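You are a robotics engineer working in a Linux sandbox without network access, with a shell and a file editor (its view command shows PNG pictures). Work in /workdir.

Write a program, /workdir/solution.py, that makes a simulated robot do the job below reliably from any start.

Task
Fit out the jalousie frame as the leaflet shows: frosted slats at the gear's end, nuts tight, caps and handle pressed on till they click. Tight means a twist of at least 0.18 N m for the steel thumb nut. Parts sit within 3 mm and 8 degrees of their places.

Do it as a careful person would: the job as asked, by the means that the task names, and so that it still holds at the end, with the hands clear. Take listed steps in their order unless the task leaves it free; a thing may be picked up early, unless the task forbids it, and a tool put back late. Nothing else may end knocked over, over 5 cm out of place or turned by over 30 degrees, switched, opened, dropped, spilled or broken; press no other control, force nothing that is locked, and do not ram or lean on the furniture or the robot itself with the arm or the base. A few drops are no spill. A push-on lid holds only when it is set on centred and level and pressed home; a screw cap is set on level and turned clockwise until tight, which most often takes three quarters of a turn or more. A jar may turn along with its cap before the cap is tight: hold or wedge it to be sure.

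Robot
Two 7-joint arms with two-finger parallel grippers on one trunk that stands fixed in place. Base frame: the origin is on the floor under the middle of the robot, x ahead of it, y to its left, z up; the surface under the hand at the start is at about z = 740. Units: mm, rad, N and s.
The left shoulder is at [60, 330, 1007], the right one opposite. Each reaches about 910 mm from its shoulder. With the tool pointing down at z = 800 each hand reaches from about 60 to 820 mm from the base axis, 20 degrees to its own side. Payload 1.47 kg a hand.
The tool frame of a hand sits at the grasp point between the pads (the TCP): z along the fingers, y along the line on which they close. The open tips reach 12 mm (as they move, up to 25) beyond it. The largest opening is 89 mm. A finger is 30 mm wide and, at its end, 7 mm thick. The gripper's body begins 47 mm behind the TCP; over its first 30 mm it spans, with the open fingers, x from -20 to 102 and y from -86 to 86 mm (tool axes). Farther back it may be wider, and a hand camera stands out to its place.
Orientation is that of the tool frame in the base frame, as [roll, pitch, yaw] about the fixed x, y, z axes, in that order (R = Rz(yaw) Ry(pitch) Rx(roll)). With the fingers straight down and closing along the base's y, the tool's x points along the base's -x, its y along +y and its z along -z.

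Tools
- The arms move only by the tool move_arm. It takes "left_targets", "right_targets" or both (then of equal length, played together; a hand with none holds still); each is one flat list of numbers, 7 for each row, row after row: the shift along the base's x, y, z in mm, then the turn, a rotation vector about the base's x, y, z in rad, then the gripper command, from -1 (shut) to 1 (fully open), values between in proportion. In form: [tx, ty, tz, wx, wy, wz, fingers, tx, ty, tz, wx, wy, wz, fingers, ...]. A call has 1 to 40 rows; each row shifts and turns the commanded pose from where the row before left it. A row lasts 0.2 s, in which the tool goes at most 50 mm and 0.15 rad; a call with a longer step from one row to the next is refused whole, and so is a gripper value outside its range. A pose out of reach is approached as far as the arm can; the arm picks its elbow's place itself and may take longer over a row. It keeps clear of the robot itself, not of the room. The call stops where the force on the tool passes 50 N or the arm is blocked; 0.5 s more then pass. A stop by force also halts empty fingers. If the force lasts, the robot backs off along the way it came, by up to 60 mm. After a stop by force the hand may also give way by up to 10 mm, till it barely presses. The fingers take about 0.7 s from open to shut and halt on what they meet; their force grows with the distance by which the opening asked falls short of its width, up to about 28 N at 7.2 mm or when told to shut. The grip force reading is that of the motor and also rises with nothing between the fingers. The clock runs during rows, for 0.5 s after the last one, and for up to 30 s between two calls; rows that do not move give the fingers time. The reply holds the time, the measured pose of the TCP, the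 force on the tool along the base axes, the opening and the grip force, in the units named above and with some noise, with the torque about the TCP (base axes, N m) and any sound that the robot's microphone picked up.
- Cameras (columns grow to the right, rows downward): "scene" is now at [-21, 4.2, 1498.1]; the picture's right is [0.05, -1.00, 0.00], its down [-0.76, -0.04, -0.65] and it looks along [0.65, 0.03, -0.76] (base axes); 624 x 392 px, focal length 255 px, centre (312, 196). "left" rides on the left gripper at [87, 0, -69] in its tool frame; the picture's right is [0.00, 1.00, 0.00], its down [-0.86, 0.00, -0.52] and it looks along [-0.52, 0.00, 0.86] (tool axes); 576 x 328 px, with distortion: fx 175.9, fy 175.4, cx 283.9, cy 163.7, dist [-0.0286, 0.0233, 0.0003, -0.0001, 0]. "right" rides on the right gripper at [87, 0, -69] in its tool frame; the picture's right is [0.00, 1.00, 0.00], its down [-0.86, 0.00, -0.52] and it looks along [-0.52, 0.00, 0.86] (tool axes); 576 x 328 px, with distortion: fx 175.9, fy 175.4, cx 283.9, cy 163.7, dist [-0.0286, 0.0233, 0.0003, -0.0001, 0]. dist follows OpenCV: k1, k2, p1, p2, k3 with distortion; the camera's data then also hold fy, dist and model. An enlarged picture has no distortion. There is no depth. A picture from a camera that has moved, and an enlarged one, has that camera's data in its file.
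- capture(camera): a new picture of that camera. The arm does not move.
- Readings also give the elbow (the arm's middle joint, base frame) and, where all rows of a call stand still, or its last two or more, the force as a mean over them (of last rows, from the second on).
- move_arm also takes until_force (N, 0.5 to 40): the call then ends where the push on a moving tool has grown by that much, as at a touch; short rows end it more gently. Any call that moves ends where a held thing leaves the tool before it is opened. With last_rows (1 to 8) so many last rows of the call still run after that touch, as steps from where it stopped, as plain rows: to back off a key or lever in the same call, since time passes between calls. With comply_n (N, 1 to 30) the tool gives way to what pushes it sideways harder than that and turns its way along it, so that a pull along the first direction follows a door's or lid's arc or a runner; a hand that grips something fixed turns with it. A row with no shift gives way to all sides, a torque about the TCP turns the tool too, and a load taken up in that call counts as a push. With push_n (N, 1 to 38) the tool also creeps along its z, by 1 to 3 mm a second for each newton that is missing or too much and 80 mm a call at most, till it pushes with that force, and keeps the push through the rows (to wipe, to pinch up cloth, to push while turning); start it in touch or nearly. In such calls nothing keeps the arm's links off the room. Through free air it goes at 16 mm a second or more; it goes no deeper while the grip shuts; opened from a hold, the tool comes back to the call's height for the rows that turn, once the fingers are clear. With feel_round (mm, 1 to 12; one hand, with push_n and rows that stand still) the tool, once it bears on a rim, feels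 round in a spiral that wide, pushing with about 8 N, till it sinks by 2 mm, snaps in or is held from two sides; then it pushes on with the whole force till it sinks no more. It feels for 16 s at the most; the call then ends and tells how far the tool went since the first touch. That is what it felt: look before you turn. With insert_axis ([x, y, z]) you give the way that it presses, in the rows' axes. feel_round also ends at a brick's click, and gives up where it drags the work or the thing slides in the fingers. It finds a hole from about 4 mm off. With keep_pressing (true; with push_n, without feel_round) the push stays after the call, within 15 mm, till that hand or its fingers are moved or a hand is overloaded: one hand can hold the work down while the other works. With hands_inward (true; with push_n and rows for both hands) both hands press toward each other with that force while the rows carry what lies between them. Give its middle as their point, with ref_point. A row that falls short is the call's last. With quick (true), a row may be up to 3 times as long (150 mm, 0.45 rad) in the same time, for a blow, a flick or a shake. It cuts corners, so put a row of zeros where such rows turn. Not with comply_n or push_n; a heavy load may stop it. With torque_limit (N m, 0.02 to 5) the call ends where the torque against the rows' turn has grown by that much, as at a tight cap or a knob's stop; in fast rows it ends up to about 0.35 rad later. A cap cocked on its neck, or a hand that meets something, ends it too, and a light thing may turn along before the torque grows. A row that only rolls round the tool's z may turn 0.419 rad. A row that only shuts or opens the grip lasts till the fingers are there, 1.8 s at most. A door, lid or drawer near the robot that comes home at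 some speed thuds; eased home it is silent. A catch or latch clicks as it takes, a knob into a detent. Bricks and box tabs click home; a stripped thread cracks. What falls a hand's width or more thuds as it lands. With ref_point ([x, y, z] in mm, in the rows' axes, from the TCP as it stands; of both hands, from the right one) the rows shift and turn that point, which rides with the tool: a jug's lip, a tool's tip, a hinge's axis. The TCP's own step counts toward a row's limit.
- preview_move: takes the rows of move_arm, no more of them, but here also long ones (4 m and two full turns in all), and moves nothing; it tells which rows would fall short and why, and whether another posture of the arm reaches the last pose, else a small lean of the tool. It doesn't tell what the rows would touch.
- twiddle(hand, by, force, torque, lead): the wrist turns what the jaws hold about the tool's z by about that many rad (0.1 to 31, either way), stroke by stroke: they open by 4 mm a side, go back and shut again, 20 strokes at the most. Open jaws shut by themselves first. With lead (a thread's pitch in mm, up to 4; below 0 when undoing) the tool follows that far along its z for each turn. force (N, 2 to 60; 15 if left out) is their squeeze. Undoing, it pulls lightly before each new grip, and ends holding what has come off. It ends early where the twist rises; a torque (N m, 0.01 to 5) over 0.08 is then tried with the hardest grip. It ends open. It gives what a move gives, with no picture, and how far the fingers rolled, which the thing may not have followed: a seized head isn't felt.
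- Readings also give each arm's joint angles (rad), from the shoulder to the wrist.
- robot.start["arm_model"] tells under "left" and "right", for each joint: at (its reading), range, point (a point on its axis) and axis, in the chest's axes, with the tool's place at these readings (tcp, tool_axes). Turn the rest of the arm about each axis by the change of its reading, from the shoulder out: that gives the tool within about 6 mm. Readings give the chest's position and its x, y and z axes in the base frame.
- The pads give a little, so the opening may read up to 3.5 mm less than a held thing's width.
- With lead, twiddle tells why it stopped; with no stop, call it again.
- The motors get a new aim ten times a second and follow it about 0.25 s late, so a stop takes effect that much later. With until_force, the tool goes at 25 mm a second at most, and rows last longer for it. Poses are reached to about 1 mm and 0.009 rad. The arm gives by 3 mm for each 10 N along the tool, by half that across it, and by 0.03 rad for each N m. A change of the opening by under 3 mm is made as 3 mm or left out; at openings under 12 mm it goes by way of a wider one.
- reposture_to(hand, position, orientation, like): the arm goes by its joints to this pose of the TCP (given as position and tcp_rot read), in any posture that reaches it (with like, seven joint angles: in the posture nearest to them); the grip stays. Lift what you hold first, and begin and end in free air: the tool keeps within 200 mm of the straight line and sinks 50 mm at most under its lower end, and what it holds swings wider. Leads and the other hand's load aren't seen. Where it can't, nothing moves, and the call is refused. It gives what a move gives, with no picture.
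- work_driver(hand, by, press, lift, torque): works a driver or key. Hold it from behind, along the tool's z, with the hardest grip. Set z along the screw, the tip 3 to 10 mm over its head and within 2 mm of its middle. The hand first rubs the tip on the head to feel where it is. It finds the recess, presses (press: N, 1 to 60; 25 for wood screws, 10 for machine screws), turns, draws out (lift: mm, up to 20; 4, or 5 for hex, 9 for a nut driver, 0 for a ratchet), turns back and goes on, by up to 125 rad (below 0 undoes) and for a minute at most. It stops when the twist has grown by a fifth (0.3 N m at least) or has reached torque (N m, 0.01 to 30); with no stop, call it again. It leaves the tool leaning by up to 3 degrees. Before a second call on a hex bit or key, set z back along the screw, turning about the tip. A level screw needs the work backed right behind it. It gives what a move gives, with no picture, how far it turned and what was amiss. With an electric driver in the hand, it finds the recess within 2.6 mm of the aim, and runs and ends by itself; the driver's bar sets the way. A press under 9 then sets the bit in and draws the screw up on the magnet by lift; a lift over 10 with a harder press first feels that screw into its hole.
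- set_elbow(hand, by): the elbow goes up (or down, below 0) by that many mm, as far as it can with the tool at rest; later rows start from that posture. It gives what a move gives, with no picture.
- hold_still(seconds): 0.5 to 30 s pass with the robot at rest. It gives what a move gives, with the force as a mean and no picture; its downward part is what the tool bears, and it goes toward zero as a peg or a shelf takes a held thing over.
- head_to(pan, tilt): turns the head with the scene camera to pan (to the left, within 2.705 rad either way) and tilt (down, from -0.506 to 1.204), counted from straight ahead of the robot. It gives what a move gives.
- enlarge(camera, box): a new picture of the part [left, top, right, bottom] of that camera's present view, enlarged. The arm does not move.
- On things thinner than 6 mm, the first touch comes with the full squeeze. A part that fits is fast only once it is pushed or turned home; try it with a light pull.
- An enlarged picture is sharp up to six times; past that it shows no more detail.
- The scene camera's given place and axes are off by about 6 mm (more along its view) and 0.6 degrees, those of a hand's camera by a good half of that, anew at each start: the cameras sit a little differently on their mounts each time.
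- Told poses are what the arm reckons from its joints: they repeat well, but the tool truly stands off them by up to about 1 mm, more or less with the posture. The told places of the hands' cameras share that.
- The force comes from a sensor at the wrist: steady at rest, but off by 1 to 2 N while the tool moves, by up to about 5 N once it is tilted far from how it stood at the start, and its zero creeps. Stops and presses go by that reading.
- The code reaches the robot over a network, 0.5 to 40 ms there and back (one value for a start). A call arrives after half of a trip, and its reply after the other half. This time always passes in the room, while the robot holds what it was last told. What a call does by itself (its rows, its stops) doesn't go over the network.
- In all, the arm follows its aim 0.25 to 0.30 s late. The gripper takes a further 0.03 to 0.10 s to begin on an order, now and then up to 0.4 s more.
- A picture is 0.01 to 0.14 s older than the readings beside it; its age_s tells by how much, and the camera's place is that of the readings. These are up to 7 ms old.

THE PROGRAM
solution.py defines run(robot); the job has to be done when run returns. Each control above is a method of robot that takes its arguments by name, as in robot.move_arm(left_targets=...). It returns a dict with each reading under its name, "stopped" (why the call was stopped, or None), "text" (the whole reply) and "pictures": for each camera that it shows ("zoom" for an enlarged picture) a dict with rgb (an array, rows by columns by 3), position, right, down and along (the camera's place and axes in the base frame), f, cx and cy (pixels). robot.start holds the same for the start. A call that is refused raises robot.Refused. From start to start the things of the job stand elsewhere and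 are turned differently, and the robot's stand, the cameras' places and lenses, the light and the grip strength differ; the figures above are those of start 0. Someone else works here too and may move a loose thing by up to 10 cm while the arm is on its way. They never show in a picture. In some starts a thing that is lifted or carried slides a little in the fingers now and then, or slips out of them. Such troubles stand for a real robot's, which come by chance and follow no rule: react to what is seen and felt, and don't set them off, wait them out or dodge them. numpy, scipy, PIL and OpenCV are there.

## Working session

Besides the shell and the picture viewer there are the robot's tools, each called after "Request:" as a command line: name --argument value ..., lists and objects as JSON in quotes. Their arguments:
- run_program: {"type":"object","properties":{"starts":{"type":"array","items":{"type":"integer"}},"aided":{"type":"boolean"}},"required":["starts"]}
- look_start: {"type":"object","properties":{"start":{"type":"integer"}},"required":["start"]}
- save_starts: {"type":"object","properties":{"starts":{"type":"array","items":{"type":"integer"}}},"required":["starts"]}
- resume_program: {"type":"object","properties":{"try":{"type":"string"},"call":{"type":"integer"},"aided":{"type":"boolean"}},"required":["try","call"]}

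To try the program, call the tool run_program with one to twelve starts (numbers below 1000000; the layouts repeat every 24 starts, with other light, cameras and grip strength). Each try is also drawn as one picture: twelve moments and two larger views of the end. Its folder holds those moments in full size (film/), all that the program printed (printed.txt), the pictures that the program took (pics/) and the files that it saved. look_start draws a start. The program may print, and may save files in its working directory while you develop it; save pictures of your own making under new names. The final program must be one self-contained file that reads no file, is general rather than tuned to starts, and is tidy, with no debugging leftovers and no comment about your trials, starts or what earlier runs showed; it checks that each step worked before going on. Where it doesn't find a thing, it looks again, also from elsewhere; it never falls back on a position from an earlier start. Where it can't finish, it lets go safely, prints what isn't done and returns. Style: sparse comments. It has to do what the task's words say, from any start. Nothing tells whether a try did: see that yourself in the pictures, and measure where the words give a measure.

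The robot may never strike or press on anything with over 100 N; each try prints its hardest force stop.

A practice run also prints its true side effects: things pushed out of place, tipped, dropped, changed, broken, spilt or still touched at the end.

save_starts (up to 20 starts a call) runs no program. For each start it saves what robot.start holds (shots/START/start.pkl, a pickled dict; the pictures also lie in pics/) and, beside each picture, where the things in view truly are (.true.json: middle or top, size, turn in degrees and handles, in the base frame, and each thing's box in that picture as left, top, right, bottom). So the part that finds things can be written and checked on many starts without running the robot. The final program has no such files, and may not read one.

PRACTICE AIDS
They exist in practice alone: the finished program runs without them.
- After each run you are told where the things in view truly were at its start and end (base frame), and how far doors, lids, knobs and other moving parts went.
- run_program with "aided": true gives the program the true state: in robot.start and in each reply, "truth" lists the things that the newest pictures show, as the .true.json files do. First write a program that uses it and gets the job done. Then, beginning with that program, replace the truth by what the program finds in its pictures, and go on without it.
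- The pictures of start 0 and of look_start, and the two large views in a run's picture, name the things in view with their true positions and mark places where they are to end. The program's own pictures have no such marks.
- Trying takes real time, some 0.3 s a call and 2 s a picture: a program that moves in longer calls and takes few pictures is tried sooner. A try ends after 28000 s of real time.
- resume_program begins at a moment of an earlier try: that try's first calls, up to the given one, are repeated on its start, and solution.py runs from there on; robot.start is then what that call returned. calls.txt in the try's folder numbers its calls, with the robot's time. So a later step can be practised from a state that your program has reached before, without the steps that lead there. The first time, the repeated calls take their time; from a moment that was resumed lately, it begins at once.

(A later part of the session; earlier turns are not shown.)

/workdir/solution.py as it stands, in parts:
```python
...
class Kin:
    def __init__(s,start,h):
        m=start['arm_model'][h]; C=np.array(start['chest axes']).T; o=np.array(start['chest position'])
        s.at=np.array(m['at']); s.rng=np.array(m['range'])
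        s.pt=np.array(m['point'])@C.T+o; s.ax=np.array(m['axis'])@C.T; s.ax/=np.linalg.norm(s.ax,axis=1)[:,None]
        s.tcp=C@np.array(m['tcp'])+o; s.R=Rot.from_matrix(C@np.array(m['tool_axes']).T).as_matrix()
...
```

View /workdir/pics/m3.png

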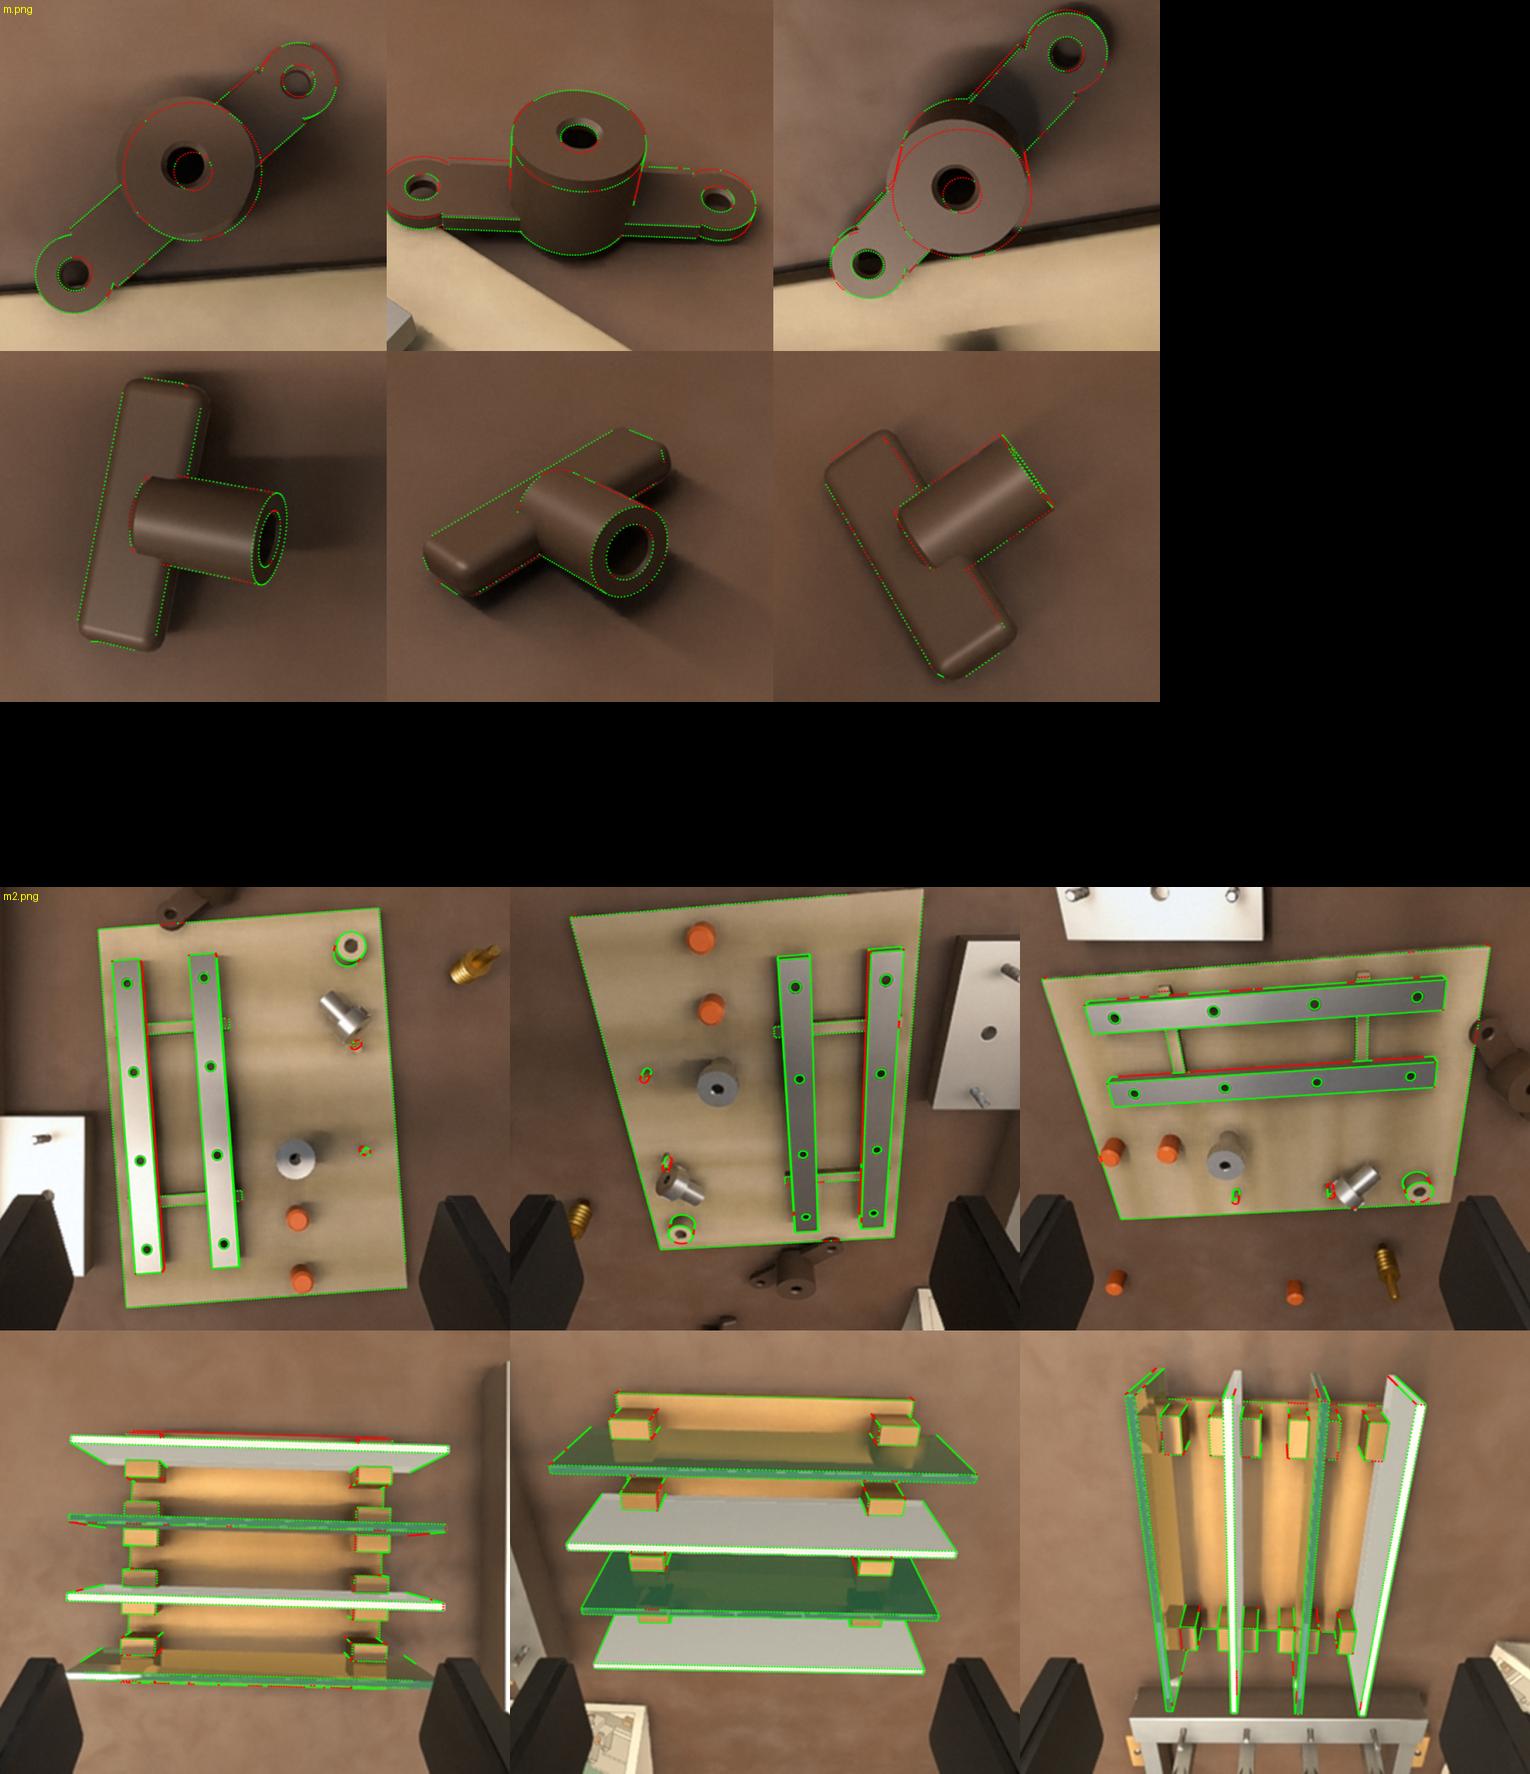

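```bash
mkdir -p /workdir/src; cd /workdir/src; cat > p1_geom.py <<'EOF'
"""Fits out the jalousie frame in the leaflet's order.

Things are found by matching edge models to pictures. Grasps are chosen by
reach and clearance, and every joint is checked by depth, force or sound.
"""
import itertools

import cv2
import numpy as np
from scipy.spatial.transform import Rotation

DEG = np.pi / 180
EX, EY, EZ = np.eye(3)
TABLE = 740.0


class Trouble(Exception):
    """A step did not work."""


# Geometry. Poses are 4 x 4 matrices.

def norm(v):
    return np.linalg.norm(v, axis=-1)


def unit(v):
    return v / np.maximum(norm(v), 1e-12)[..., None]


def turn(w):
    a = np.sqrt(w[0] ** 2 + w[1] ** 2 + w[2] ** 2)
    if a < 1e-12:
        return np.eye(3)
    x, y, z = w[0] / a, w[1] / a, w[2] / a
    K = np.array([[0, -z, y], [z, 0, -x], [-y, x, 0]])
    return np.eye(3) + np.sin(a) * K + (1 - np.cos(a)) * K @ K


def rotvec(R):
    return Rotation.from_matrix(R).as_rotvec()


def angle(a, b):
    return np.arccos(np.clip(unit(a) @ unit(b), -1, 1))


def swing(a, b):
    """The shortest rotation that takes direction a to b."""
    return turn(unit(np.cross(a, b)) * angle(a, b))


def pose(t=(0, 0, 0), R=np.eye(3)):
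    X = np.eye(4)
    X[:3, :3], X[:3, 3] = R, t
    return X


def inverse(X):
    return pose(-X[:3, 3] @ X[:3, :3], X[:3, :3].T)


def moved(X, shift):
    return pose(X[:3, 3] + shift, X[:3, :3])


def into(X, P):
    return (P - X[:3, 3]) @ X[:3, :3]


def out_of(X, P):
    return P @ X[:3, :3].T + X[:3, 3]


def pointing(yaw, lean=0.0):
    """Fingers down, the camera's side toward yaw, the fingertips leaning that way."""
    return turn(yaw * EZ) @ turn(-lean * EY) @ np.diag([1.0, -1, -1])


class Shape:
    """Boxes and upright rods: their edges for matching, their bulk for hiding and clearance."""

    def __init__(self, step):
        self.step = step
        self.P, self.T = np.zeros((0, 3)), np.zeros((0, 3))
        self.boxes, self.rods, self.pillows = [], [], []
        self.skin = None

    def add(self, P, T):
        self.P, self.T = np.vstack([self.P, P]), np.vstack([self.T, np.broadcast_to(T, P.shape)])

    def spread(self, a, b):
        n = int(norm(b - a) / self.step + 0.7)
        return a + np.outer((np.arange(n) + 0.5) / max(n, 1), b - a)

    def line(self, a, b):
        a, b = np.array(a, float), np.array(b, float)
        self.add(self.spread(a, b), unit(b - a))

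    def ring(self, x, y, z, r):
        a = np.linspace(0, 2 * np.pi, max(12, int(2 * np.pi * r / self.step)), endpoint=False)
        c, s = np.cos(a), np.sin(a)
        self.add(np.c_[x + r * c, y + r * s, z + 0 * a], np.c_[-s, c, 0 * a])

    def box(self, a, b, edges='all'):
        lo, hi = np.minimum(a, b).astype(float), np.maximum(a, b).astype(float)
        self.boxes.append((lo, hi))
        for k, u, v in itertools.product(range(3), (lo, hi), (lo, hi)):
            a = lo.copy()
            a[k - 1], a[k - 2] = u[k - 1], v[k - 2]
            b = np.where(np.arange(3) == k, hi, a)
            if {'all': True, 'upper': b[2] == hi[2], 'top': a[2] == hi[2], 'none': False}[edges]:
                self.line(a, b)

    def rod(self, x, y, z0, z1, r, rims=(0, 1)):
        self.rods.append((x, y, z0, z1, r))
        for k in rims:
            self.ring(x, y, (z0, z1)[k], r)

    def pillow(self, lo, hi, r):
        lo, hi = np.array(lo, float), np.array(hi, float)
        self.pillows.append((lo + r, hi - r, r))
        self.boxes.append((lo + 0.3 * r, hi - 0.3 * r))

    def outline(self, eye):
        """Points and tangents of the edges seen from eye."""
        P, T = [self.P], [self.T]
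        for x, y, z0, z1, r in self.rods:
            e = eye[:2] - (x, y)
            c = r / max(norm(e), r)
            e = unit(e)
            for side in (-1, 1):
                q = (x, y) + r * (c * e + side * np.sqrt(1 - c * c) * np.array([-e[1], e[0]]))
                P.append(self.spread(np.r_[q, z0], np.r_[q, z1]))
                T.append(np.broadcast_to(EZ, P[-1].shape))
        for (lo, hi, r), axis, side in itertools.product(self.pillows, np.eye(3), (-1, 1)):
            n = side * unit(np.cross(axis, eye - (lo + hi) / 2))
            corner = np.where(n > 0, hi, lo)
            P.append(self.spread(np.where(axis, lo, corner), np.where(axis, hi, corner)) + r * n)
            T.append(np.broadcast_to(axis, P[-1].shape))
        P, T = np.vstack(P), np.vstack(T)
        seen = ~self.hides(P, eye)
        return P[seen], T[seen]

    def hides(self, P, eye, skin=0.12):
        d = eye - P
        d = np.where(np.abs(d) < 1e-9, 1e-9, d)
        hidden = np.zeros(len(P), bool)
        for lo, hi in self.boxes:
            a, b = (lo + skin - P) / d, (hi - skin - P) / d
            hidden |= np.maximum(np.minimum(a, b).max(1), 0) < np.minimum(np.maximum(a, b).min(1), 1)
        A = d[:, 0] ** 2 + d[:, 1] ** 2
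        for x, y, z0, z1, r in self.rods:
            u, v = P[:, 0] - x, P[:, 1] - y
            B = u * d[:, 0] + v * d[:, 1]
            w = np.sqrt(np.maximum(B * B - A * (u * u + v * v - (r - skin) ** 2), 0))
            a, b = (z0 + skin - P[:, 2]) / d[:, 2], (z1 - skin - P[:, 2]) / d[:, 2]
            enter = np.maximum(np.maximum((-B - w) / A, np.minimum(a, b)), 0)
            hidden |= enter < np.minimum(np.minimum((w - B) / A, np.maximum(a, b)), 1)
        return hidden

    def distance(self, P):
        d = np.full(len(P), 1e4)
        for lo, hi in self.boxes:
            q = np.maximum(lo - P, P - hi)
            d = np.minimum(d, norm(np.maximum(q, 0)) + np.minimum(q.max(1), 0))
        for x, y, z0, z1, r in self.rods:
            q = np.c_[np.hypot(P[:, 0] - x, P[:, 1] - y) - r, np.maximum(z0 - P[:, 2], P[:, 2] - z1)]
            d = np.minimum(d, norm(np.maximum(q, 0)) + np.minimum(q.max(1), 0))
        return d

    def cloud(self):
        """Points on the surface."""
        if self.skin is None:
            ticks = lambda a, b: np.linspace(a, b, int((b - a) / max(4, (b - a) / 32)) + 2)
            points = []
            for lo, hi in self.boxes:
                G = np.stack(np.meshgrid(*map(ticks, lo, hi)), -1).reshape(-1, 3)
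                points.append(G[((G == lo) | (G == hi)).any(1)])
            for x, y, z0, z1, r in self.rods:
                a, z = np.meshgrid(np.linspace(0, 2 * np.pi, 8 + 4 * int(r / 3), endpoint=False), ticks(z0, z1))
                points.append(np.c_[x + r * np.cos(a.ravel()), y + r * np.sin(a.ravel()), z.ravel()])
            self.skin = np.vstack(points)
        return self.skin


# Models. Fixtures have their origin on the table, parts in their middle.

ROWS = (-90, -30, 30, 90)
PIN_Y, JAMB_TOP, PLATE_TOP = 145, 40, 20
GEAR, STUD_X = np.array([-85.0, -200, 0]), 40


def frame_shape(step, pins):
    s = Shape(step)
    s.box([-139.8, -159.7, 0], [-30.2, -225, PLATE_TOP], 'upper')
    for side in (-1, 1):
        s.box([-139.8, side * 125, 0], [139.8, side * 159.7, JAMB_TOP], 'upper')
        s.box([side * 122.2, -125, 0], [side * 139.8, 125, 29.2], 'top')
        for end in (-1, 1):
            s.box([end * 139.8, side * 55.4, 0], [end * 157.7, side * 104.6, 17], 'top')
        for x in ROWS:
            s.box([x - 7, side * 104, 0], [x + 7, side * 125, 72], 'none')
    if pins:
        s.step = 1.0
        s.ring(*GEAR[:2], PLATE_TOP, 4.5)
        tips = [(x, y, JAMB_TOP, 61.7 if abs(x) > 60 else 53) for x in ROWS for y in (-PIN_Y, PIN_Y)]
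        for x, y, foot, top in tips + [(GEAR[0] + d, GEAR[1], PLATE_TOP, 40) for d in (-STUD_X, STUD_X)]:
            s.rod(x, y, foot, top - 1, 2.8, rims=())
            s.ring(x, y, top, 1.8)
    return s


def board_shape(step):
    s = Shape(step)
    s.box([-134.8, -99.8, 0], [134.8, 99.8, 8.7], 'top')
    for x in (-60, 60):
        s.box([x - 3.6, 12, 9], [x + 3.6, 90, 16], 'none')
    s.rod(105, -75, 9, 22, 9.9)
    for x, y in ((-35, -75), (-35, -25), (39, -75)):
        s.rod(x, y, 9, 21, 2.5, rims=())
    return s


def rack_shape(step):
    s = Shape(step)
    s.box([-100, -100, 0], [100, 100, 12], 'top')
    for x, u, v in itertools.product((-75, -25, 25, 75), (-1, 1), (-1, 1)):
        s.box([x + 3.7 * u, 72.4 * v, 12], [x + 16 * u, 97 * v, 42], 'top')
    return s


def leaflet_shape(step):
    s = Shape(step)
    s.box([0, -210, 0], [3, 210, 300], 'none')
    for a, b in (((-210, 0), (-210, 300)), ((210, 0), (210, 300)), ((-210, 0), (210, 0)), ((-210, 300), (210, 300))):
        s.line((0, *a), (0, *b))
    return s


def part_shape(kind, step):
    s = Shape(step)
    if kind == 'slat':
        s.box([-2.5, -119.8, -37.5], [2.5, 119.8, 37.5])
    elif kind == 'bar':
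        s.box([-106, -9, -4.5], [106, 9, 4.5])
        for x in ROWS:
            s.ring(x, 0, 4.5, 3.2)
    elif kind == 'cap':
        s.rod(0, 0, -9, 7, 7.5)
        s.rod(0, 0, 7, 9, 5.5, rims=(1,))
        s.ring(0, 0, -9, 3.8)
    elif kind == 'spindle':
        s.rod(0, 0, -27, -15, 4)
        s.rod(0, 0, -15, 6, 8.9)
        s.rod(0, 0, 6, 27, 4)
    elif kind == 'housing':
        s.rod(0, 0, -13.5, 13.5, 17)
        s.ring(0, 0, 13.5, 5.3)
        s.box([-34, -10, -13.5], [34, 10, -8.3], 'none')
        for side in (-1, 1):
            s.rod(side * STUD_X, 0, -13.5, -8.3, 10.5)
            s.ring(side * STUD_X, 0, -8.3, 4.4)
            for z in (-13.5, -8.3):
                s.line([-34, side * 10, z], [34, side * 10, z])
    elif kind == 'nut':
        s.rod(0, 0, -16, 5, 7.5)
        s.rod(0, 0, 5, 16, 12.6)
        for z in (-16, 16):
            s.ring(0, 0, z, 4)
    elif kind == 'handle':
        s.rod(0, 0, -16, 6.8, 8)
        s.ring(0, 0, -16, 4.9)
        s.pillow([-24, -4.6, 2.2], [24, 4.6, 16], 3)
    return s


def tip_reach(width):
    """How far the fingertips stand beyond the TCP at this opening."""
    return np.sqrt(55 ** 2 - (width / 2 - 9) ** 2) - 29.9


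def hand_shape(width):
    s, h, tip = Shape(10), width / 2, tip_reach(width)
    for side in (-1, 1):
        s.box([-15.5, side * h, tip - 40], [15.5, side * (h + 7), tip], 'none')
        s.box([-8.5, side * h, tip - 40], [8.5, side * (h + 13.5), tip - 9], 'none')
        s.box([-14, side * h, tip - 56], [14, side * (h + 22), tip - 39], 'none')
        s.box([-14, side * h, tip - 90], [14, side * min(h + 50, 86), tip - 54], 'none')
    s.box([-27, -52, -80], [30, 52, -47], 'none')
    s.box([-57, -17, -122], [-30, 17, -79], 'none')
    s.box([-39, -52, -200], [39, 52, -80], 'none')
    s.box([30, -16, -128], [112, 16, -76], 'none')
    s.box([80, -16, -80], [103, 16, -65], 'none')
    return s


KINDS = ('slat', 'bar', 'cap', 'spindle', 'housing', 'nut', 'handle')
FINE = {kind: part_shape(kind, 2.0 if kind in ('slat', 'bar') else 0.8) for kind in KINDS}
FRAME, BARE_FRAME = frame_shape(3, True), frame_shape(4, False)
BOARD, RACK, LEAFLET = board_shape(3), rack_shape(3), leaflet_shape(5)
EOF
cat > p2_vision.py <<'EOF'


# Vision

class Photo:
    """An enlarged picture. lens is its camera's mounting error, blockers are (shape, pose) in the way."""

    def __init__(self, picture, lens, blockers=()):
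        self.rgb, self.f, self.lens, self.blockers = picture['rgb'], picture['f'], lens, list(blockers)
        self.centre = np.array([picture['cx'], picture['cy']]) - 0.5
        self.size = np.array(self.rgb.shape[1::-1])
        axes = Rotation.from_matrix(np.c_[picture['right'], picture['down'], picture['along']])
        self.told = pose(picture['position'], axes.as_matrix())
        image = cv2.GaussianBlur(tone(self.rgb), (0, 0), 1.0)
        self.slopes = np.dstack([cv2.Sobel(image, -1, 1, 0, scale=1 / 8), cv2.Sobel(image, -1, 0, 1, scale=1 / 8)])
        self.grain = max(0.25, float(np.percentile(np.sqrt((self.slopes[::3, ::3] ** 2).mean(2)), 35)))

    @property
    def camera(self):
        return self.told @ pose(self.lens[:3], turn(self.lens[3:]))

    def project(self, P):
        q = into(self.camera, P)
        return self.centre + self.f * q[..., :2] / np.maximum(q[..., 2:], 1)

    def shows(self, P, blockers=()):
        uv = self.project(P)
        seen = ((uv > 4) & (uv < self.size - 5)).all(1)
        for shape, X in self.blockers + list(blockers):
            seen[seen] = ~shape.hides(into(X, P[seen]), into(X, self.camera[:3, 3]), skin=-0.5)
        return seen

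    def colours(self, P):
        uv = np.round(self.project(P[self.shows(P)])).astype(int)
        return self.rgb[uv[:, 1], uv[:, 0]].astype(float)

    def edges(self, uv, n, reach):
        """Offset and strength of the likeliest edge along each normal."""
        steps = np.arange(-int(reach) - 2, int(reach) + 3)
        t = np.c_[n[:, 1], -n[:, 0]]
        slopes = 0
        for along in (-2, 0, 2):
            at = ((uv + along * t)[:, None] + steps[:, None] * n[:, None]).astype(np.float32)
            slopes = slopes + cv2.remap(self.slopes, at, None, cv2.INTER_LINEAR) / 3
        square = lambda d: ((slopes[..., :3] * d[:, None, :1] + slopes[..., 3:] * d[:, None, 1:]) ** 2).mean(2)
        g = np.sqrt(square(n))
        mid, floor = g[:, 1:-1], 1.5 * self.grain
        upright = (g * g / (g * g + square(t) + 1e-6))[:, 1:-1]
        strength = (mid >= g[:, :-2]) & (mid > g[:, 2:]) & (mid > floor)
        strength = strength * mid / (mid + 2 * floor) * upright ** 3
        j = (strength * np.exp(-(steps[1:-1] / reach) ** 2)).argmax(1)
        i = np.arange(len(j))
        a, b, c = g[i, j], g[i, j + 1], g[i, j + 2]
        return steps[j + 1] + np.clip(0.5 * (a - c) / np.minimum(a - 2 * b + c, -1e-6), -0.5, 0.5), strength[i, j]

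    def match(self, shape, X, reach, blockers=()):
        """For the model's visible edge points: place, pixels per mm of shift, offset, strength, pixel size."""
        C = self.camera
        P, T = shape.outline(into(X, C[:3, 3]))
        P, T = out_of(X, P), T @ X[:3, :3].T
        seen = self.shows(P, blockers) & (norm(np.cross(T, unit(P - C[:3, 3]))) > 0.3)
        P, T = P[seen], T[seen]
        if len(P) < 8:
            return None
        uv, q = self.project(P), into(C, P)
        t = unit(self.project(P + 0.01 * T) - uv)
        n = np.c_[-t[:, 1], t[:, 0]]
        pull = np.c_[n, -(n * q[:, :2]).sum(1) / q[:, 2]] * self.f / q[:, 2:] @ C[:3, :3].T
        pixel = np.median(q[:, 2]) / self.f
        return (P, pull, *self.edges(uv, n, max(reach / pixel, 2)), pixel)


def tone(rgb):
    return np.sqrt(rgb.astype(np.float32) + 8) * 24


def agreement(shape, X, photos, blockers=()):
    """How much of the model's outline lies on edges of the pictures, from 0 to 1."""
    total, count = 0.0, 10
    for photo in photos:
        found = photo.match(shape, X, 0.6, blockers)
        if found:
            _, _, offset, strength, pixel = found
            total += (strength * np.exp(-0.5 * (offset / max(1.0, 0.45 / pixel)) ** 2)).sum()
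            count += len(offset)
    return total / count


def refine(shape, X, photos, shift, twist, reaches, blockers=(), lens=None):
    """Fits a pose to the pictures' edges, and with lens the camera's mounting too.

    shift and twist say how far X may be off along and about the base's axes, reaches how far to look.
    """
    X0, size = X, 12 + 3 * len(photos)
    spread = np.r_[np.ones(3) * shift, np.ones(3) * twist, [3.5] * 3, [0.007] * 3, [0.3] * (size - 12)]
    for reach in reaches:
        drift = np.zeros(size)
        drift[:6] = np.r_[X[:3, 3] - X0[:3, 3], rotvec(X[:3, :3] @ X0[:3, :3].T)]
        if lens is not None:
            drift[6:12] = lens
        H, g = np.diag(spread ** -2.0), -drift / spread ** 2
        for i, photo in enumerate(photos):
            found = photo.match(shape, X, reach, blockers)
            if not found:
                continue
            P, pull, offset, strength, pixel = found
            J, C = np.zeros((len(P), size)), photo.camera
            J[:, :6] = np.c_[pull, np.cross(P - X[:3, 3], pull)]
            if lens is not None:
                J[:, 6:12] = -np.c_[pull @ C[:3, :3], np.cross(P - C[:3, 3], pull) @ C[:3, :3]]
            if len(photos) > 1:
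                J[:, 12 + 3 * i:15 + 3 * i] = -pull
            weight = 0.15 * strength / (1 + (offset / max(0.4 * reach / pixel, 0.8)) ** 2)
            H += J.T @ (J * weight[:, None])
            g += J.T @ (weight * offset)
        step = np.linalg.solve(H, g)
        X = pose(X[:3, 3] + step[:3], turn(step[3:6]) @ X[:3, :3])
        if lens is not None:
            lens += step[6:12]
    return X


class Sheet:
    """The edge directions of some pictures from one viewpoint, laid out on a level plane."""

    def __init__(self, photos, middle, half, cell, margin):
        self.eye, self.middle, self.cell = photos[0].camera[:3, 3], np.array(middle, float), cell
        self.margin = int(margin / cell)
        nx, ny = (np.ones(2) * half / cell).astype(int) + self.margin
        self.corner = self.middle[:2] - cell * np.array([nx - self.margin, ny - self.margin])
        P = self.middle + cell * np.stack(np.mgrid[-nx:nx + 1, -ny:ny + 1, 0:1], -1)[:, :, 0]
        self.field = np.zeros(P.shape[:2] + (2,), np.float32)
        for photo in photos:
            seen = photo.shows(P.reshape(-1, 3)).reshape(P.shape[:2])
            if not seen.any():
                continue
            pixels = photo.f * cell / norm(self.eye - self.middle)
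            image = cv2.GaussianBlur(tone(photo.rgb), (0, 0), max(0.4 * pixels, 0.3))
            image = cv2.remap(image, photo.project(P).astype(np.float32), None, cv2.INTER_LINEAR,
                              borderMode=cv2.BORDER_REPLICATE)
            image = cv2.GaussianBlur(image, (0, 0), 0.6) - cv2.GaussianBlur(image, (0, 0), 3)
            a, b = cv2.Sobel(image, -1, 0, 1, scale=1 / 8), cv2.Sobel(image, -1, 1, 0, scale=1 / 8)
            m = (a * a + b * b).mean(2)
            ridge = m > 0.6 * cv2.dilate(m, np.ones((3, 3)))
            knee = 1.0 + 8 * np.percentile(m[seen], 35)
            self.field[seen] = (np.dstack([(a * a - b * b).mean(2), (2 * a * b).mean(2)])
                                * (ridge / (m + knee))[..., None])[seen]
        self.field = cv2.GaussianBlur(self.field, (0, 0), 1.0) * 1.5

    def scores(self, shapes, R, z):
        """The match of the shapes, turned by R and with their origin at height z, at every place."""
        X, m = pose(np.r_[self.middle[:2], z], R), self.margin
        flat = lambda P: (self.eye + (P - self.eye) * (self.middle[2] - self.eye[2]) / (P[:, 2:] - self.eye[2]))[:, :2]
        stencil, length = np.zeros((2 * m + 1, 2 * m + 1, 2), np.float32), 0
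        for shape, offset in shapes:
            Y = X @ offset
            P, T = shape.outline(into(Y, self.eye))
            q = flat(out_of(Y, P))
            d = (flat(out_of(Y, P + 0.01 * T)) - q) * 100
            ij = np.clip(np.round((q - self.middle[:2]) / self.cell).astype(int) + m, 0, 2 * m)
            votes = np.c_[d[:, 1] ** 2 - d[:, 0] ** 2, -2 * d[:, 0] * d[:, 1]] / (norm(d)[:, None] + 1e-6)
            np.add.at(stencil, (ij[:, 0], ij[:, 1]), votes)
            length += norm(d).sum()
        return cv2.matchTemplate(self.field, stencil / length, cv2.TM_CCORR)

    def search(self, shapes, attitudes, peaks=1, apart=15):
        """(score, pose) for the best places of each attitude (R, z), best first."""
        found = []
        for R, z in attitudes:
            scores = self.scores(shapes, R, z)
            for _ in range(peaks):
                i, j = np.unravel_index(scores.argmax(), scores.shape)
                found.append((float(scores[i, j]), pose(np.r_[self.corner + self.cell * np.array([i, j]), z], R)))
                cv2.circle(scores, (int(j), int(i)), int(apart / self.cell), -1.0, -1)
        return sorted(found, key=lambda f: -f[0])
EOF
cat > p3_arm.py <<'EOF'


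# Arms

LENS_AT, LENS_ALONG = np.array([87.0, 0, -69]), np.array([-0.516, 0, 0.857])
FULL_REACH = 649.0


class Arm:
    def __init__(self, link, side):
        self.link, self.side, self.sign = link, side, 1 if side == 'left' else -1
        start = link.robot.start
        model, chest = start['arm_model'][side], pose(start['chest position'], np.array(start['chest axes']).T)
        self.rest, self.limits = np.array(model['at']), np.array(model['range'])
        self.pivots = out_of(chest, np.array(model['point']))
        self.axes = unit(np.array(model['axis']) @ chest[:3, :3].T)
        self.tool = chest @ pose(model['tcp'], Rotation.from_matrix(np.array(model['tool_axes']).T).as_matrix())
        self.shoulder = self.pivots[0]
        picture = start['pictures'][side]
        self.optics = picture['f'], np.array([picture['cx'], picture['cy']]), np.array(picture['rgb'].shape[1::-1])
        self.mount = inverse(self.X) @ pose(picture['position'], np.c_[picture['right'], picture['down'], picture['along']])
        self.lens = np.zeros(6)
        self.aim, self.order = self.X, 1.0

    def read(self, name):
        return np.array(self.link.readings[f'{self.side}_{name}'], float)

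    @property
    def X(self):
        return pose(self.read('position'), Rotation.from_euler('xyz', self.read('tcp_rot')).as_matrix())

    @property
    def width(self):
        return float(self.read('gripper_width'))

    def forward(self, q):
        """The tool's pose and the joints' pivots and axes."""
        R, t, pivots, axes = np.eye(3), np.zeros(3), [], []
        for pivot, axis, change in zip(self.pivots, self.axes, q - self.rest):
            pivots.append(R @ pivot + t)
            axes.append(R @ axis)
            Q = turn(axis * change)
            t, R = t + R @ (pivot - Q @ pivot), R @ Q
        return pose(t, R) @ self.tool, np.array(pivots), np.array(axes)

    def stretch(self, X):
        """The distance from shoulder to wrist that this tool pose needs."""
        w = X[:3, 3] - 247 * X[:3, 2] - self.shoulder
        along = w @ X[:3, 2]
        return np.hypot(np.sqrt(w @ w - along ** 2) - 76, along)

    def solve(self, X, q=None):
        """Joint angles for a tool pose, elbow up, or None."""
        if self.stretch(X) > FULL_REACH - 1:
            return None
        if q is None:
            w = X[:3, 3] - 247 * X[:3, 2] - self.shoulder
            q = np.array([np.arctan2(w[1], w[0]) * np.sign(self.axes[0][2]), 0.3, 0, 1.4, 0, 1.3, 0])
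            Y, _, axes = self.forward(q)
            x = swing(X[:3, 2], Y[:3, 2]) @ X[:3, 0]
            q[6] = np.arctan2(np.cross(Y[:3, 0], x) @ axes[6], Y[:3, 0] @ x)
        q = np.array(q)
        for _ in range(50):
            Y, pivots, axes = self.forward(q)
            error = np.r_[(X[:3, 3] - Y[:3, 3]) / 300, rotvec(X[:3, :3] @ Y[:3, :3].T)]
            J = np.c_[np.cross(axes, Y[:3, 3] - pivots) / 300, axes].T
            pseudo = J.T @ np.linalg.inv(J @ J.T + 2e-5 * np.eye(6))
            ease = -q * [0, 0, 0.3, 0, 0.1, 0, 0]
            step = pseudo @ error + ease - pseudo @ (J @ ease)
            q += step * min(1, 0.4 / np.abs(step).max())
            if np.abs(error).max() < 3e-4 and np.abs(step).max() < 0.01:
                break
        q[6] = (q[6] + np.pi) % (2 * np.pi) - np.pi
        return q if np.abs(error).max() < 2e-3 and self.slack(q) > 0.03 and q[3] > 0.4 else None

    def slack(self, q):
        return min((q - self.limits[:, 0]).min(), (self.limits[:, 1] - q).min())

    def rows(self, rows, **options):
        """Plays rows of (shift, turn) and returns why they were stopped, if they were."""
        for first in range(0, len(rows), 40):
            part = rows[first:first + 40]
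            flat = [float(x) for row in part for x in (*row, self.order)]
            stopped = self.link.call('move_arm', **{self.side + '_targets': flat}, **options)['stopped']
            for row in part:
                self.aim = pose(self.aim[:3, 3] + row[:3], turn(row[3:]) @ self.aim[:3, :3])
            miss = self.X[:3, 3] - self.aim[:3, 3]
            if stopped or set(options) - {'until_force'} or norm(miss) > 8:
                self.aim = self.X
            elif norm(miss) < 1.5:
                self.aim = moved(self.aim, 0.25 * miss)
            if stopped:
                return stopped

    def line(self, X, step=30.0, wait=0, **options):
        shift, twist = X[:3, 3] - self.aim[:3, 3], rotvec(X[:3, :3] @ self.aim[:3, :3].T)
        count = int(max(norm(shift) / step, norm(twist) / 0.12)) + 1
        return self.rows([np.r_[shift, twist] / count] * count + [np.zeros(6)] * wait, **options)

    def shift(self, by, step=30.0, **options):
        return self.line(moved(self.aim, by), step, **options)

    def open_to(self, width):
        self.order = float(np.clip(width / 44.5 - 1, -1, 1))
        self.rows([np.zeros(6)] * 3)

    def jump(self, X, q):
        angles = Rotation.from_matrix(X[:3, :3]).as_euler('xyz')
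        reply = self.link.call('reposture_to', hand=self.side, position=X[:3, 3].tolist(),
                               orientation=angles.tolist(), like=q.tolist())
        self.aim = self.X if reply['stopped'] else X
        return reply['stopped']

    def photo(self, target, zoom):
        """An enlarged picture about a point."""
        self.link.settle()
        f, centre, size = self.optics
        q = into(self.X @ self.mount, target)
        half = size / zoom / 2
        middle = np.clip(centre + f * q[:2] / max(q[2], 1), half, size - half)
        picture = self.link.enlarge(self.side, np.r_[middle - half, middle + half])
        return Photo(picture, self.lens, [(hand_outline(self.width), self.X)])


def hand_outline(width):
    """The part of the hand that its own camera sees."""
    s = hand_shape(width)
    s.boxes = s.boxes[:9]
    return s


class Link:
    """The robot, its newest readings and what it has heard."""

    def __init__(self, robot):
        self.robot, self.readings, self.heard, self.still = robot, dict(robot.start), [], False

    def call(self, name, **arguments):
        try:
            reply = getattr(self.robot, name)(**arguments)
        except self.robot.Refused as refusal:
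            raise Trouble(f'{name} was refused: {refusal}')
        self.readings.update(reply)
        self.heard += [line for line in reply['text'].splitlines() if line.startswith('sound')]
        self.still = name == 'hold_still'
        return reply

    def settle(self):
        if not self.still:
            self.call('hold_still', seconds=0.5)

    def enlarge(self, camera, box):
        return self.robot.enlarge(camera=camera, box=[int(round(x)) for x in box])['pictures']['zoom']
EOF
cat > ../dev/h_collect.py <<'EOF'

import pickle
def run(robot):
    link=Link(robot); A={s:Arm(link,s) for s in('left','right')}; data=[]; truth={}
    raw=robot.enlarge
    def enl(camera,box):
        r=raw(camera=camera,box=box); p=r['pictures']['zoom']
        for t in r.get('truth',[]): truth[(t['name'],tuple(t['centre']))]=t
        a=A.get(camera); data.append(dict(pic=p,cam=camera,tag=tag,X=a.X if a else None,width=a.width if a else None))
        return p
    link.enlarge=lambda camera,box: enl(camera,[int(round(x)) for x in box])
    def go(a,X):
        q=a.solve(X)
        if q is None: print('no ik',X[:3,3]); return False
        try: a.jump(X,q)
        except Trouble as e: print(e,X[:3,3]); return False
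        return True
    def view(P,dist,yaw,lean):
        R=pointing(yaw*DEG,lean*DEG); return pose(P-R@(LENS_AT+dist*LENS_ALONG),R)
    park={s:pose([300,a.sign*560,1080],pointing(a.sign*0.7)) for s,a in A.items()}
    for s,a in A.items(): go(a,park[s])
    sc=robot.start['pictures']['scene']; C=pose(sc['position'],np.c_[sc['right'],sc['down'],sc['along']])
    def scene(P,zoom):
        q=into(C,np.array(P,float)); half=np.array([624,392])/zoom/2; m=np.clip([312,196]+sc['f']*q[:2]/q[2],half,[624,392]-half)
        return Photo(link.enlarge('scene',np.r_[m-half,m+half]),np.zeros(6))
    tag='scene'; k=255/sc['f']
    ph=scene([720,70,800],2.6*k)
    _,F=Sheet([ph],[670,60,775],160,3,300).search([(BARE_FRAME,np.eye(4))],[(turn(a*DEG*EZ),TABLE) for a in np.arange(-6,7,1.5)])[0]
    tag='scene_rack'; scene([660,420,780],3.5*k)
    tag='scene_tile'
    for x,y in((480,-140),(480,-450),(780,-140),(780,-470)): scene([x,y,750],min(6,5.5*k))
    c=F[:3,3]+[0,0,35]
    for s,a in A.items():
        tag='calib'
        for P,dist,yaw,lean in ((c+[-20,0,0],290,0,31),(c+[-40,0,0],290,a.sign*150,0),(c+[-40,40*a.sign,0],270,-a.sign*90,10),(c+[-30,0,0],290,a.sign*50,5)):
            if go(a,view(P,dist,yaw,lean)): a.photo(P,1.5)
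        T=list(truth.values())
        if s=='left':
            tag='rack'; P=np.mean([t['centre'] for t in T if 'glass' in t['name']],0)
            go(a,view(P-[30,0,0],330,0,31)); a.photo(P,1.8); a.shift([-130,0,0]); a.photo(P,1.8)
        else:
            tag='tile'
            for x in(500,760):
                go(a,view(np.array([x,-290,750.]),400,0,31))
                for dx,y in((-40,-130),(-40,-450),(110,-130),(110,-450)): a.photo(np.array([x+dx,y,750.]),3)
            for i,t in enumerate(list(truth.values())):
                if not any(w in t['name'] for w in('cap','nut','handle','spindle','housing','bar')): continue
                P=np.array(t['centre']); tag=('close',t['name'],tuple(P)); d=P-a.shoulder; yaw=np.arctan2(d[1],d[0]); u=unit(d*[1,1,0]); v=np.cross(EZ,u)
                back=max(0,norm(d[:2])-780)+15; z={'link bar':2.2,'gear housing':4}.get(t['name'],5.5)
                sd=-1 if P[1]>-330 else 1
                if go(a,view(P-u*back,230,yaw/DEG,31)):
                    a.photo(P,z); a.shift(sd*110*v-30*u); a.photo(P,z)
        go(a,park[s])
    for d in data:
        d['pic']=dict(d['pic']); d['pic']['rgb']=cv2.imencode('.png',d['pic']['rgb'])[1]
    pickle.dump(dict(data=data,truth=list(truth.values()),F=F),open('data.pkl','wb'))
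EOF
cat p1_geom.py p2_vision.py p3_arm.py ../dev/h_collect.py > ../solution.py; df -h /workdir | tail -1
```

```text
/dev/vda        252G  1.5G   80G   2% /
```

Request:
run_program --starts '[1]' --aided true

```text
start 1: the program crashed; ended at 7 s after 3 calls; force stops 0; side effects: none; picture: runs/009_start1/film.png
truly, at the start (base frame, mm): frosted glass slat middle [584.0, 323.0, 789.0], turned -87.0 degrees; frosted glass slat middle [684.0, 328.0, 789.0], turned -87.0 degrees; green glass slat middle [534.0, 321.0, 789.0], turned -87.0 degrees; green glass slat middle [634.0, 326.0, 789.0], turned -87.0 degrees; link bar middle [735.0, -267.0, 760.0], turned -90.0 degrees; link bar middle [735.0, -319.0, 760.0], turned -90.0 degrees; worm spindle middle [575.0, -490.0, 768.0], turned 41.0 degrees; gear housing middle [458.0, -485.0, 753.0], turned -148.0 degrees; keeper cap middle [657.0, -370.0, 758.0], turned -90.0 degrees; keeper cap middle [561.0, -372.0, 749.0], turned 104.0 degrees; keeper cap middle [754.0, -507.0, 749.0], turned 90.0 degrees; keeper cap middle [541.0, -431.0, 749.0], turned -36.0 degrees; steel thumb nut middle [700.0, -370.0, 765.0], turned -90.0 degrees; steel thumb nut middle [693.0, -517.0, 751.0], turned -172.0 degrees; tee handle middle [799.0, -391.0, 759.0], turned -103.0 degrees; slat holder middle [609.0, 325.0, 761.0], turned -87.0 degrees
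truly, at the end (base frame, mm): frosted glass slat middle [584.0, 323.0, 789.0], turned -87.0 degrees; frosted glass slat middle [684.0, 328.0, 789.0], turned -87.0 degrees; green glass slat middle [534.0, 321.0, 789.0], turned -87.0 degrees; green glass slat middle [634.0, 326.0, 789.0], turned -87.0 degrees; link bar middle [735.0, -267.0, 760.0], turned -90.0 degrees; link bar middle [735.0, -319.0, 760.0], turned -90.0 degrees; worm spindle middle [575.0, -490.0, 768.0], turned 41.0 degrees; gear housing middle [458.0, -485.0, 753.0], turned -148.0 degrees; keeper cap middle [657.0, -370.0, 758.0], turned -90.0 degrees; keeper cap middle [561.0, -372.0, 749.0], turned 104.0 degrees; keeper cap middle [754.0, -507.0, 749.0], turned 90.0 degrees; keeper cap middle [541.0, -431.0, 749.0], turned -36.0 degrees; steel thumb nut middle [700.0, -370.0, 765.0], turned -90.0 degrees; steel thumb nut middle [693.0, -517.0, 751.0], turned -172.0 degrees; tee handle middle [799.0, -391.0, 759.0], turned -103.0 degrees
Traceback (most recent call last):
  File "solution.py", line 657, in run
    _,F=Sheet([ph],[670,60,775],160,3,300).search([(BARE_FRAME,np.eye(4))],[(turn(a*DEG*EZ),TABLE) for a in np.arange(-6,7,1.5)])[0]
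        ~~~~~~~~~~~~~~~~~~~~~~~~~~~~~~~~~~~~~~~~~^^^^^^^^^^^^^^^^^^^^^^^^^^^^^^^^^^^^^^^^^^^^^^^^^^^^^^^^^^^^^^^^^^^^^^^^^^^^^^^^
  File "solution.py", line 471, in search
    scores = self.scores(shapes, R, z)
  File "solution.py", line 465, in scores
    return cv2.matchTemplate(self.field, stencil / length, cv2.TM_CCORR)
           ~~~~~~~~~~~~~~~~~^^^^^^^^^^^^^^^^^^^^^^^^^^^^^^^^^^^^^^^^^^^^
cv2.error: OpenCV(4.12.0) /io/opencv/modules/imgproc/src/templmatch.cpp:1168: error: (-215:Assertion failed) (depth == CV_8U || depth == CV_32F) && type == _templ.type() && _img.dims() <= 2 in function 'matchTemplate'
```

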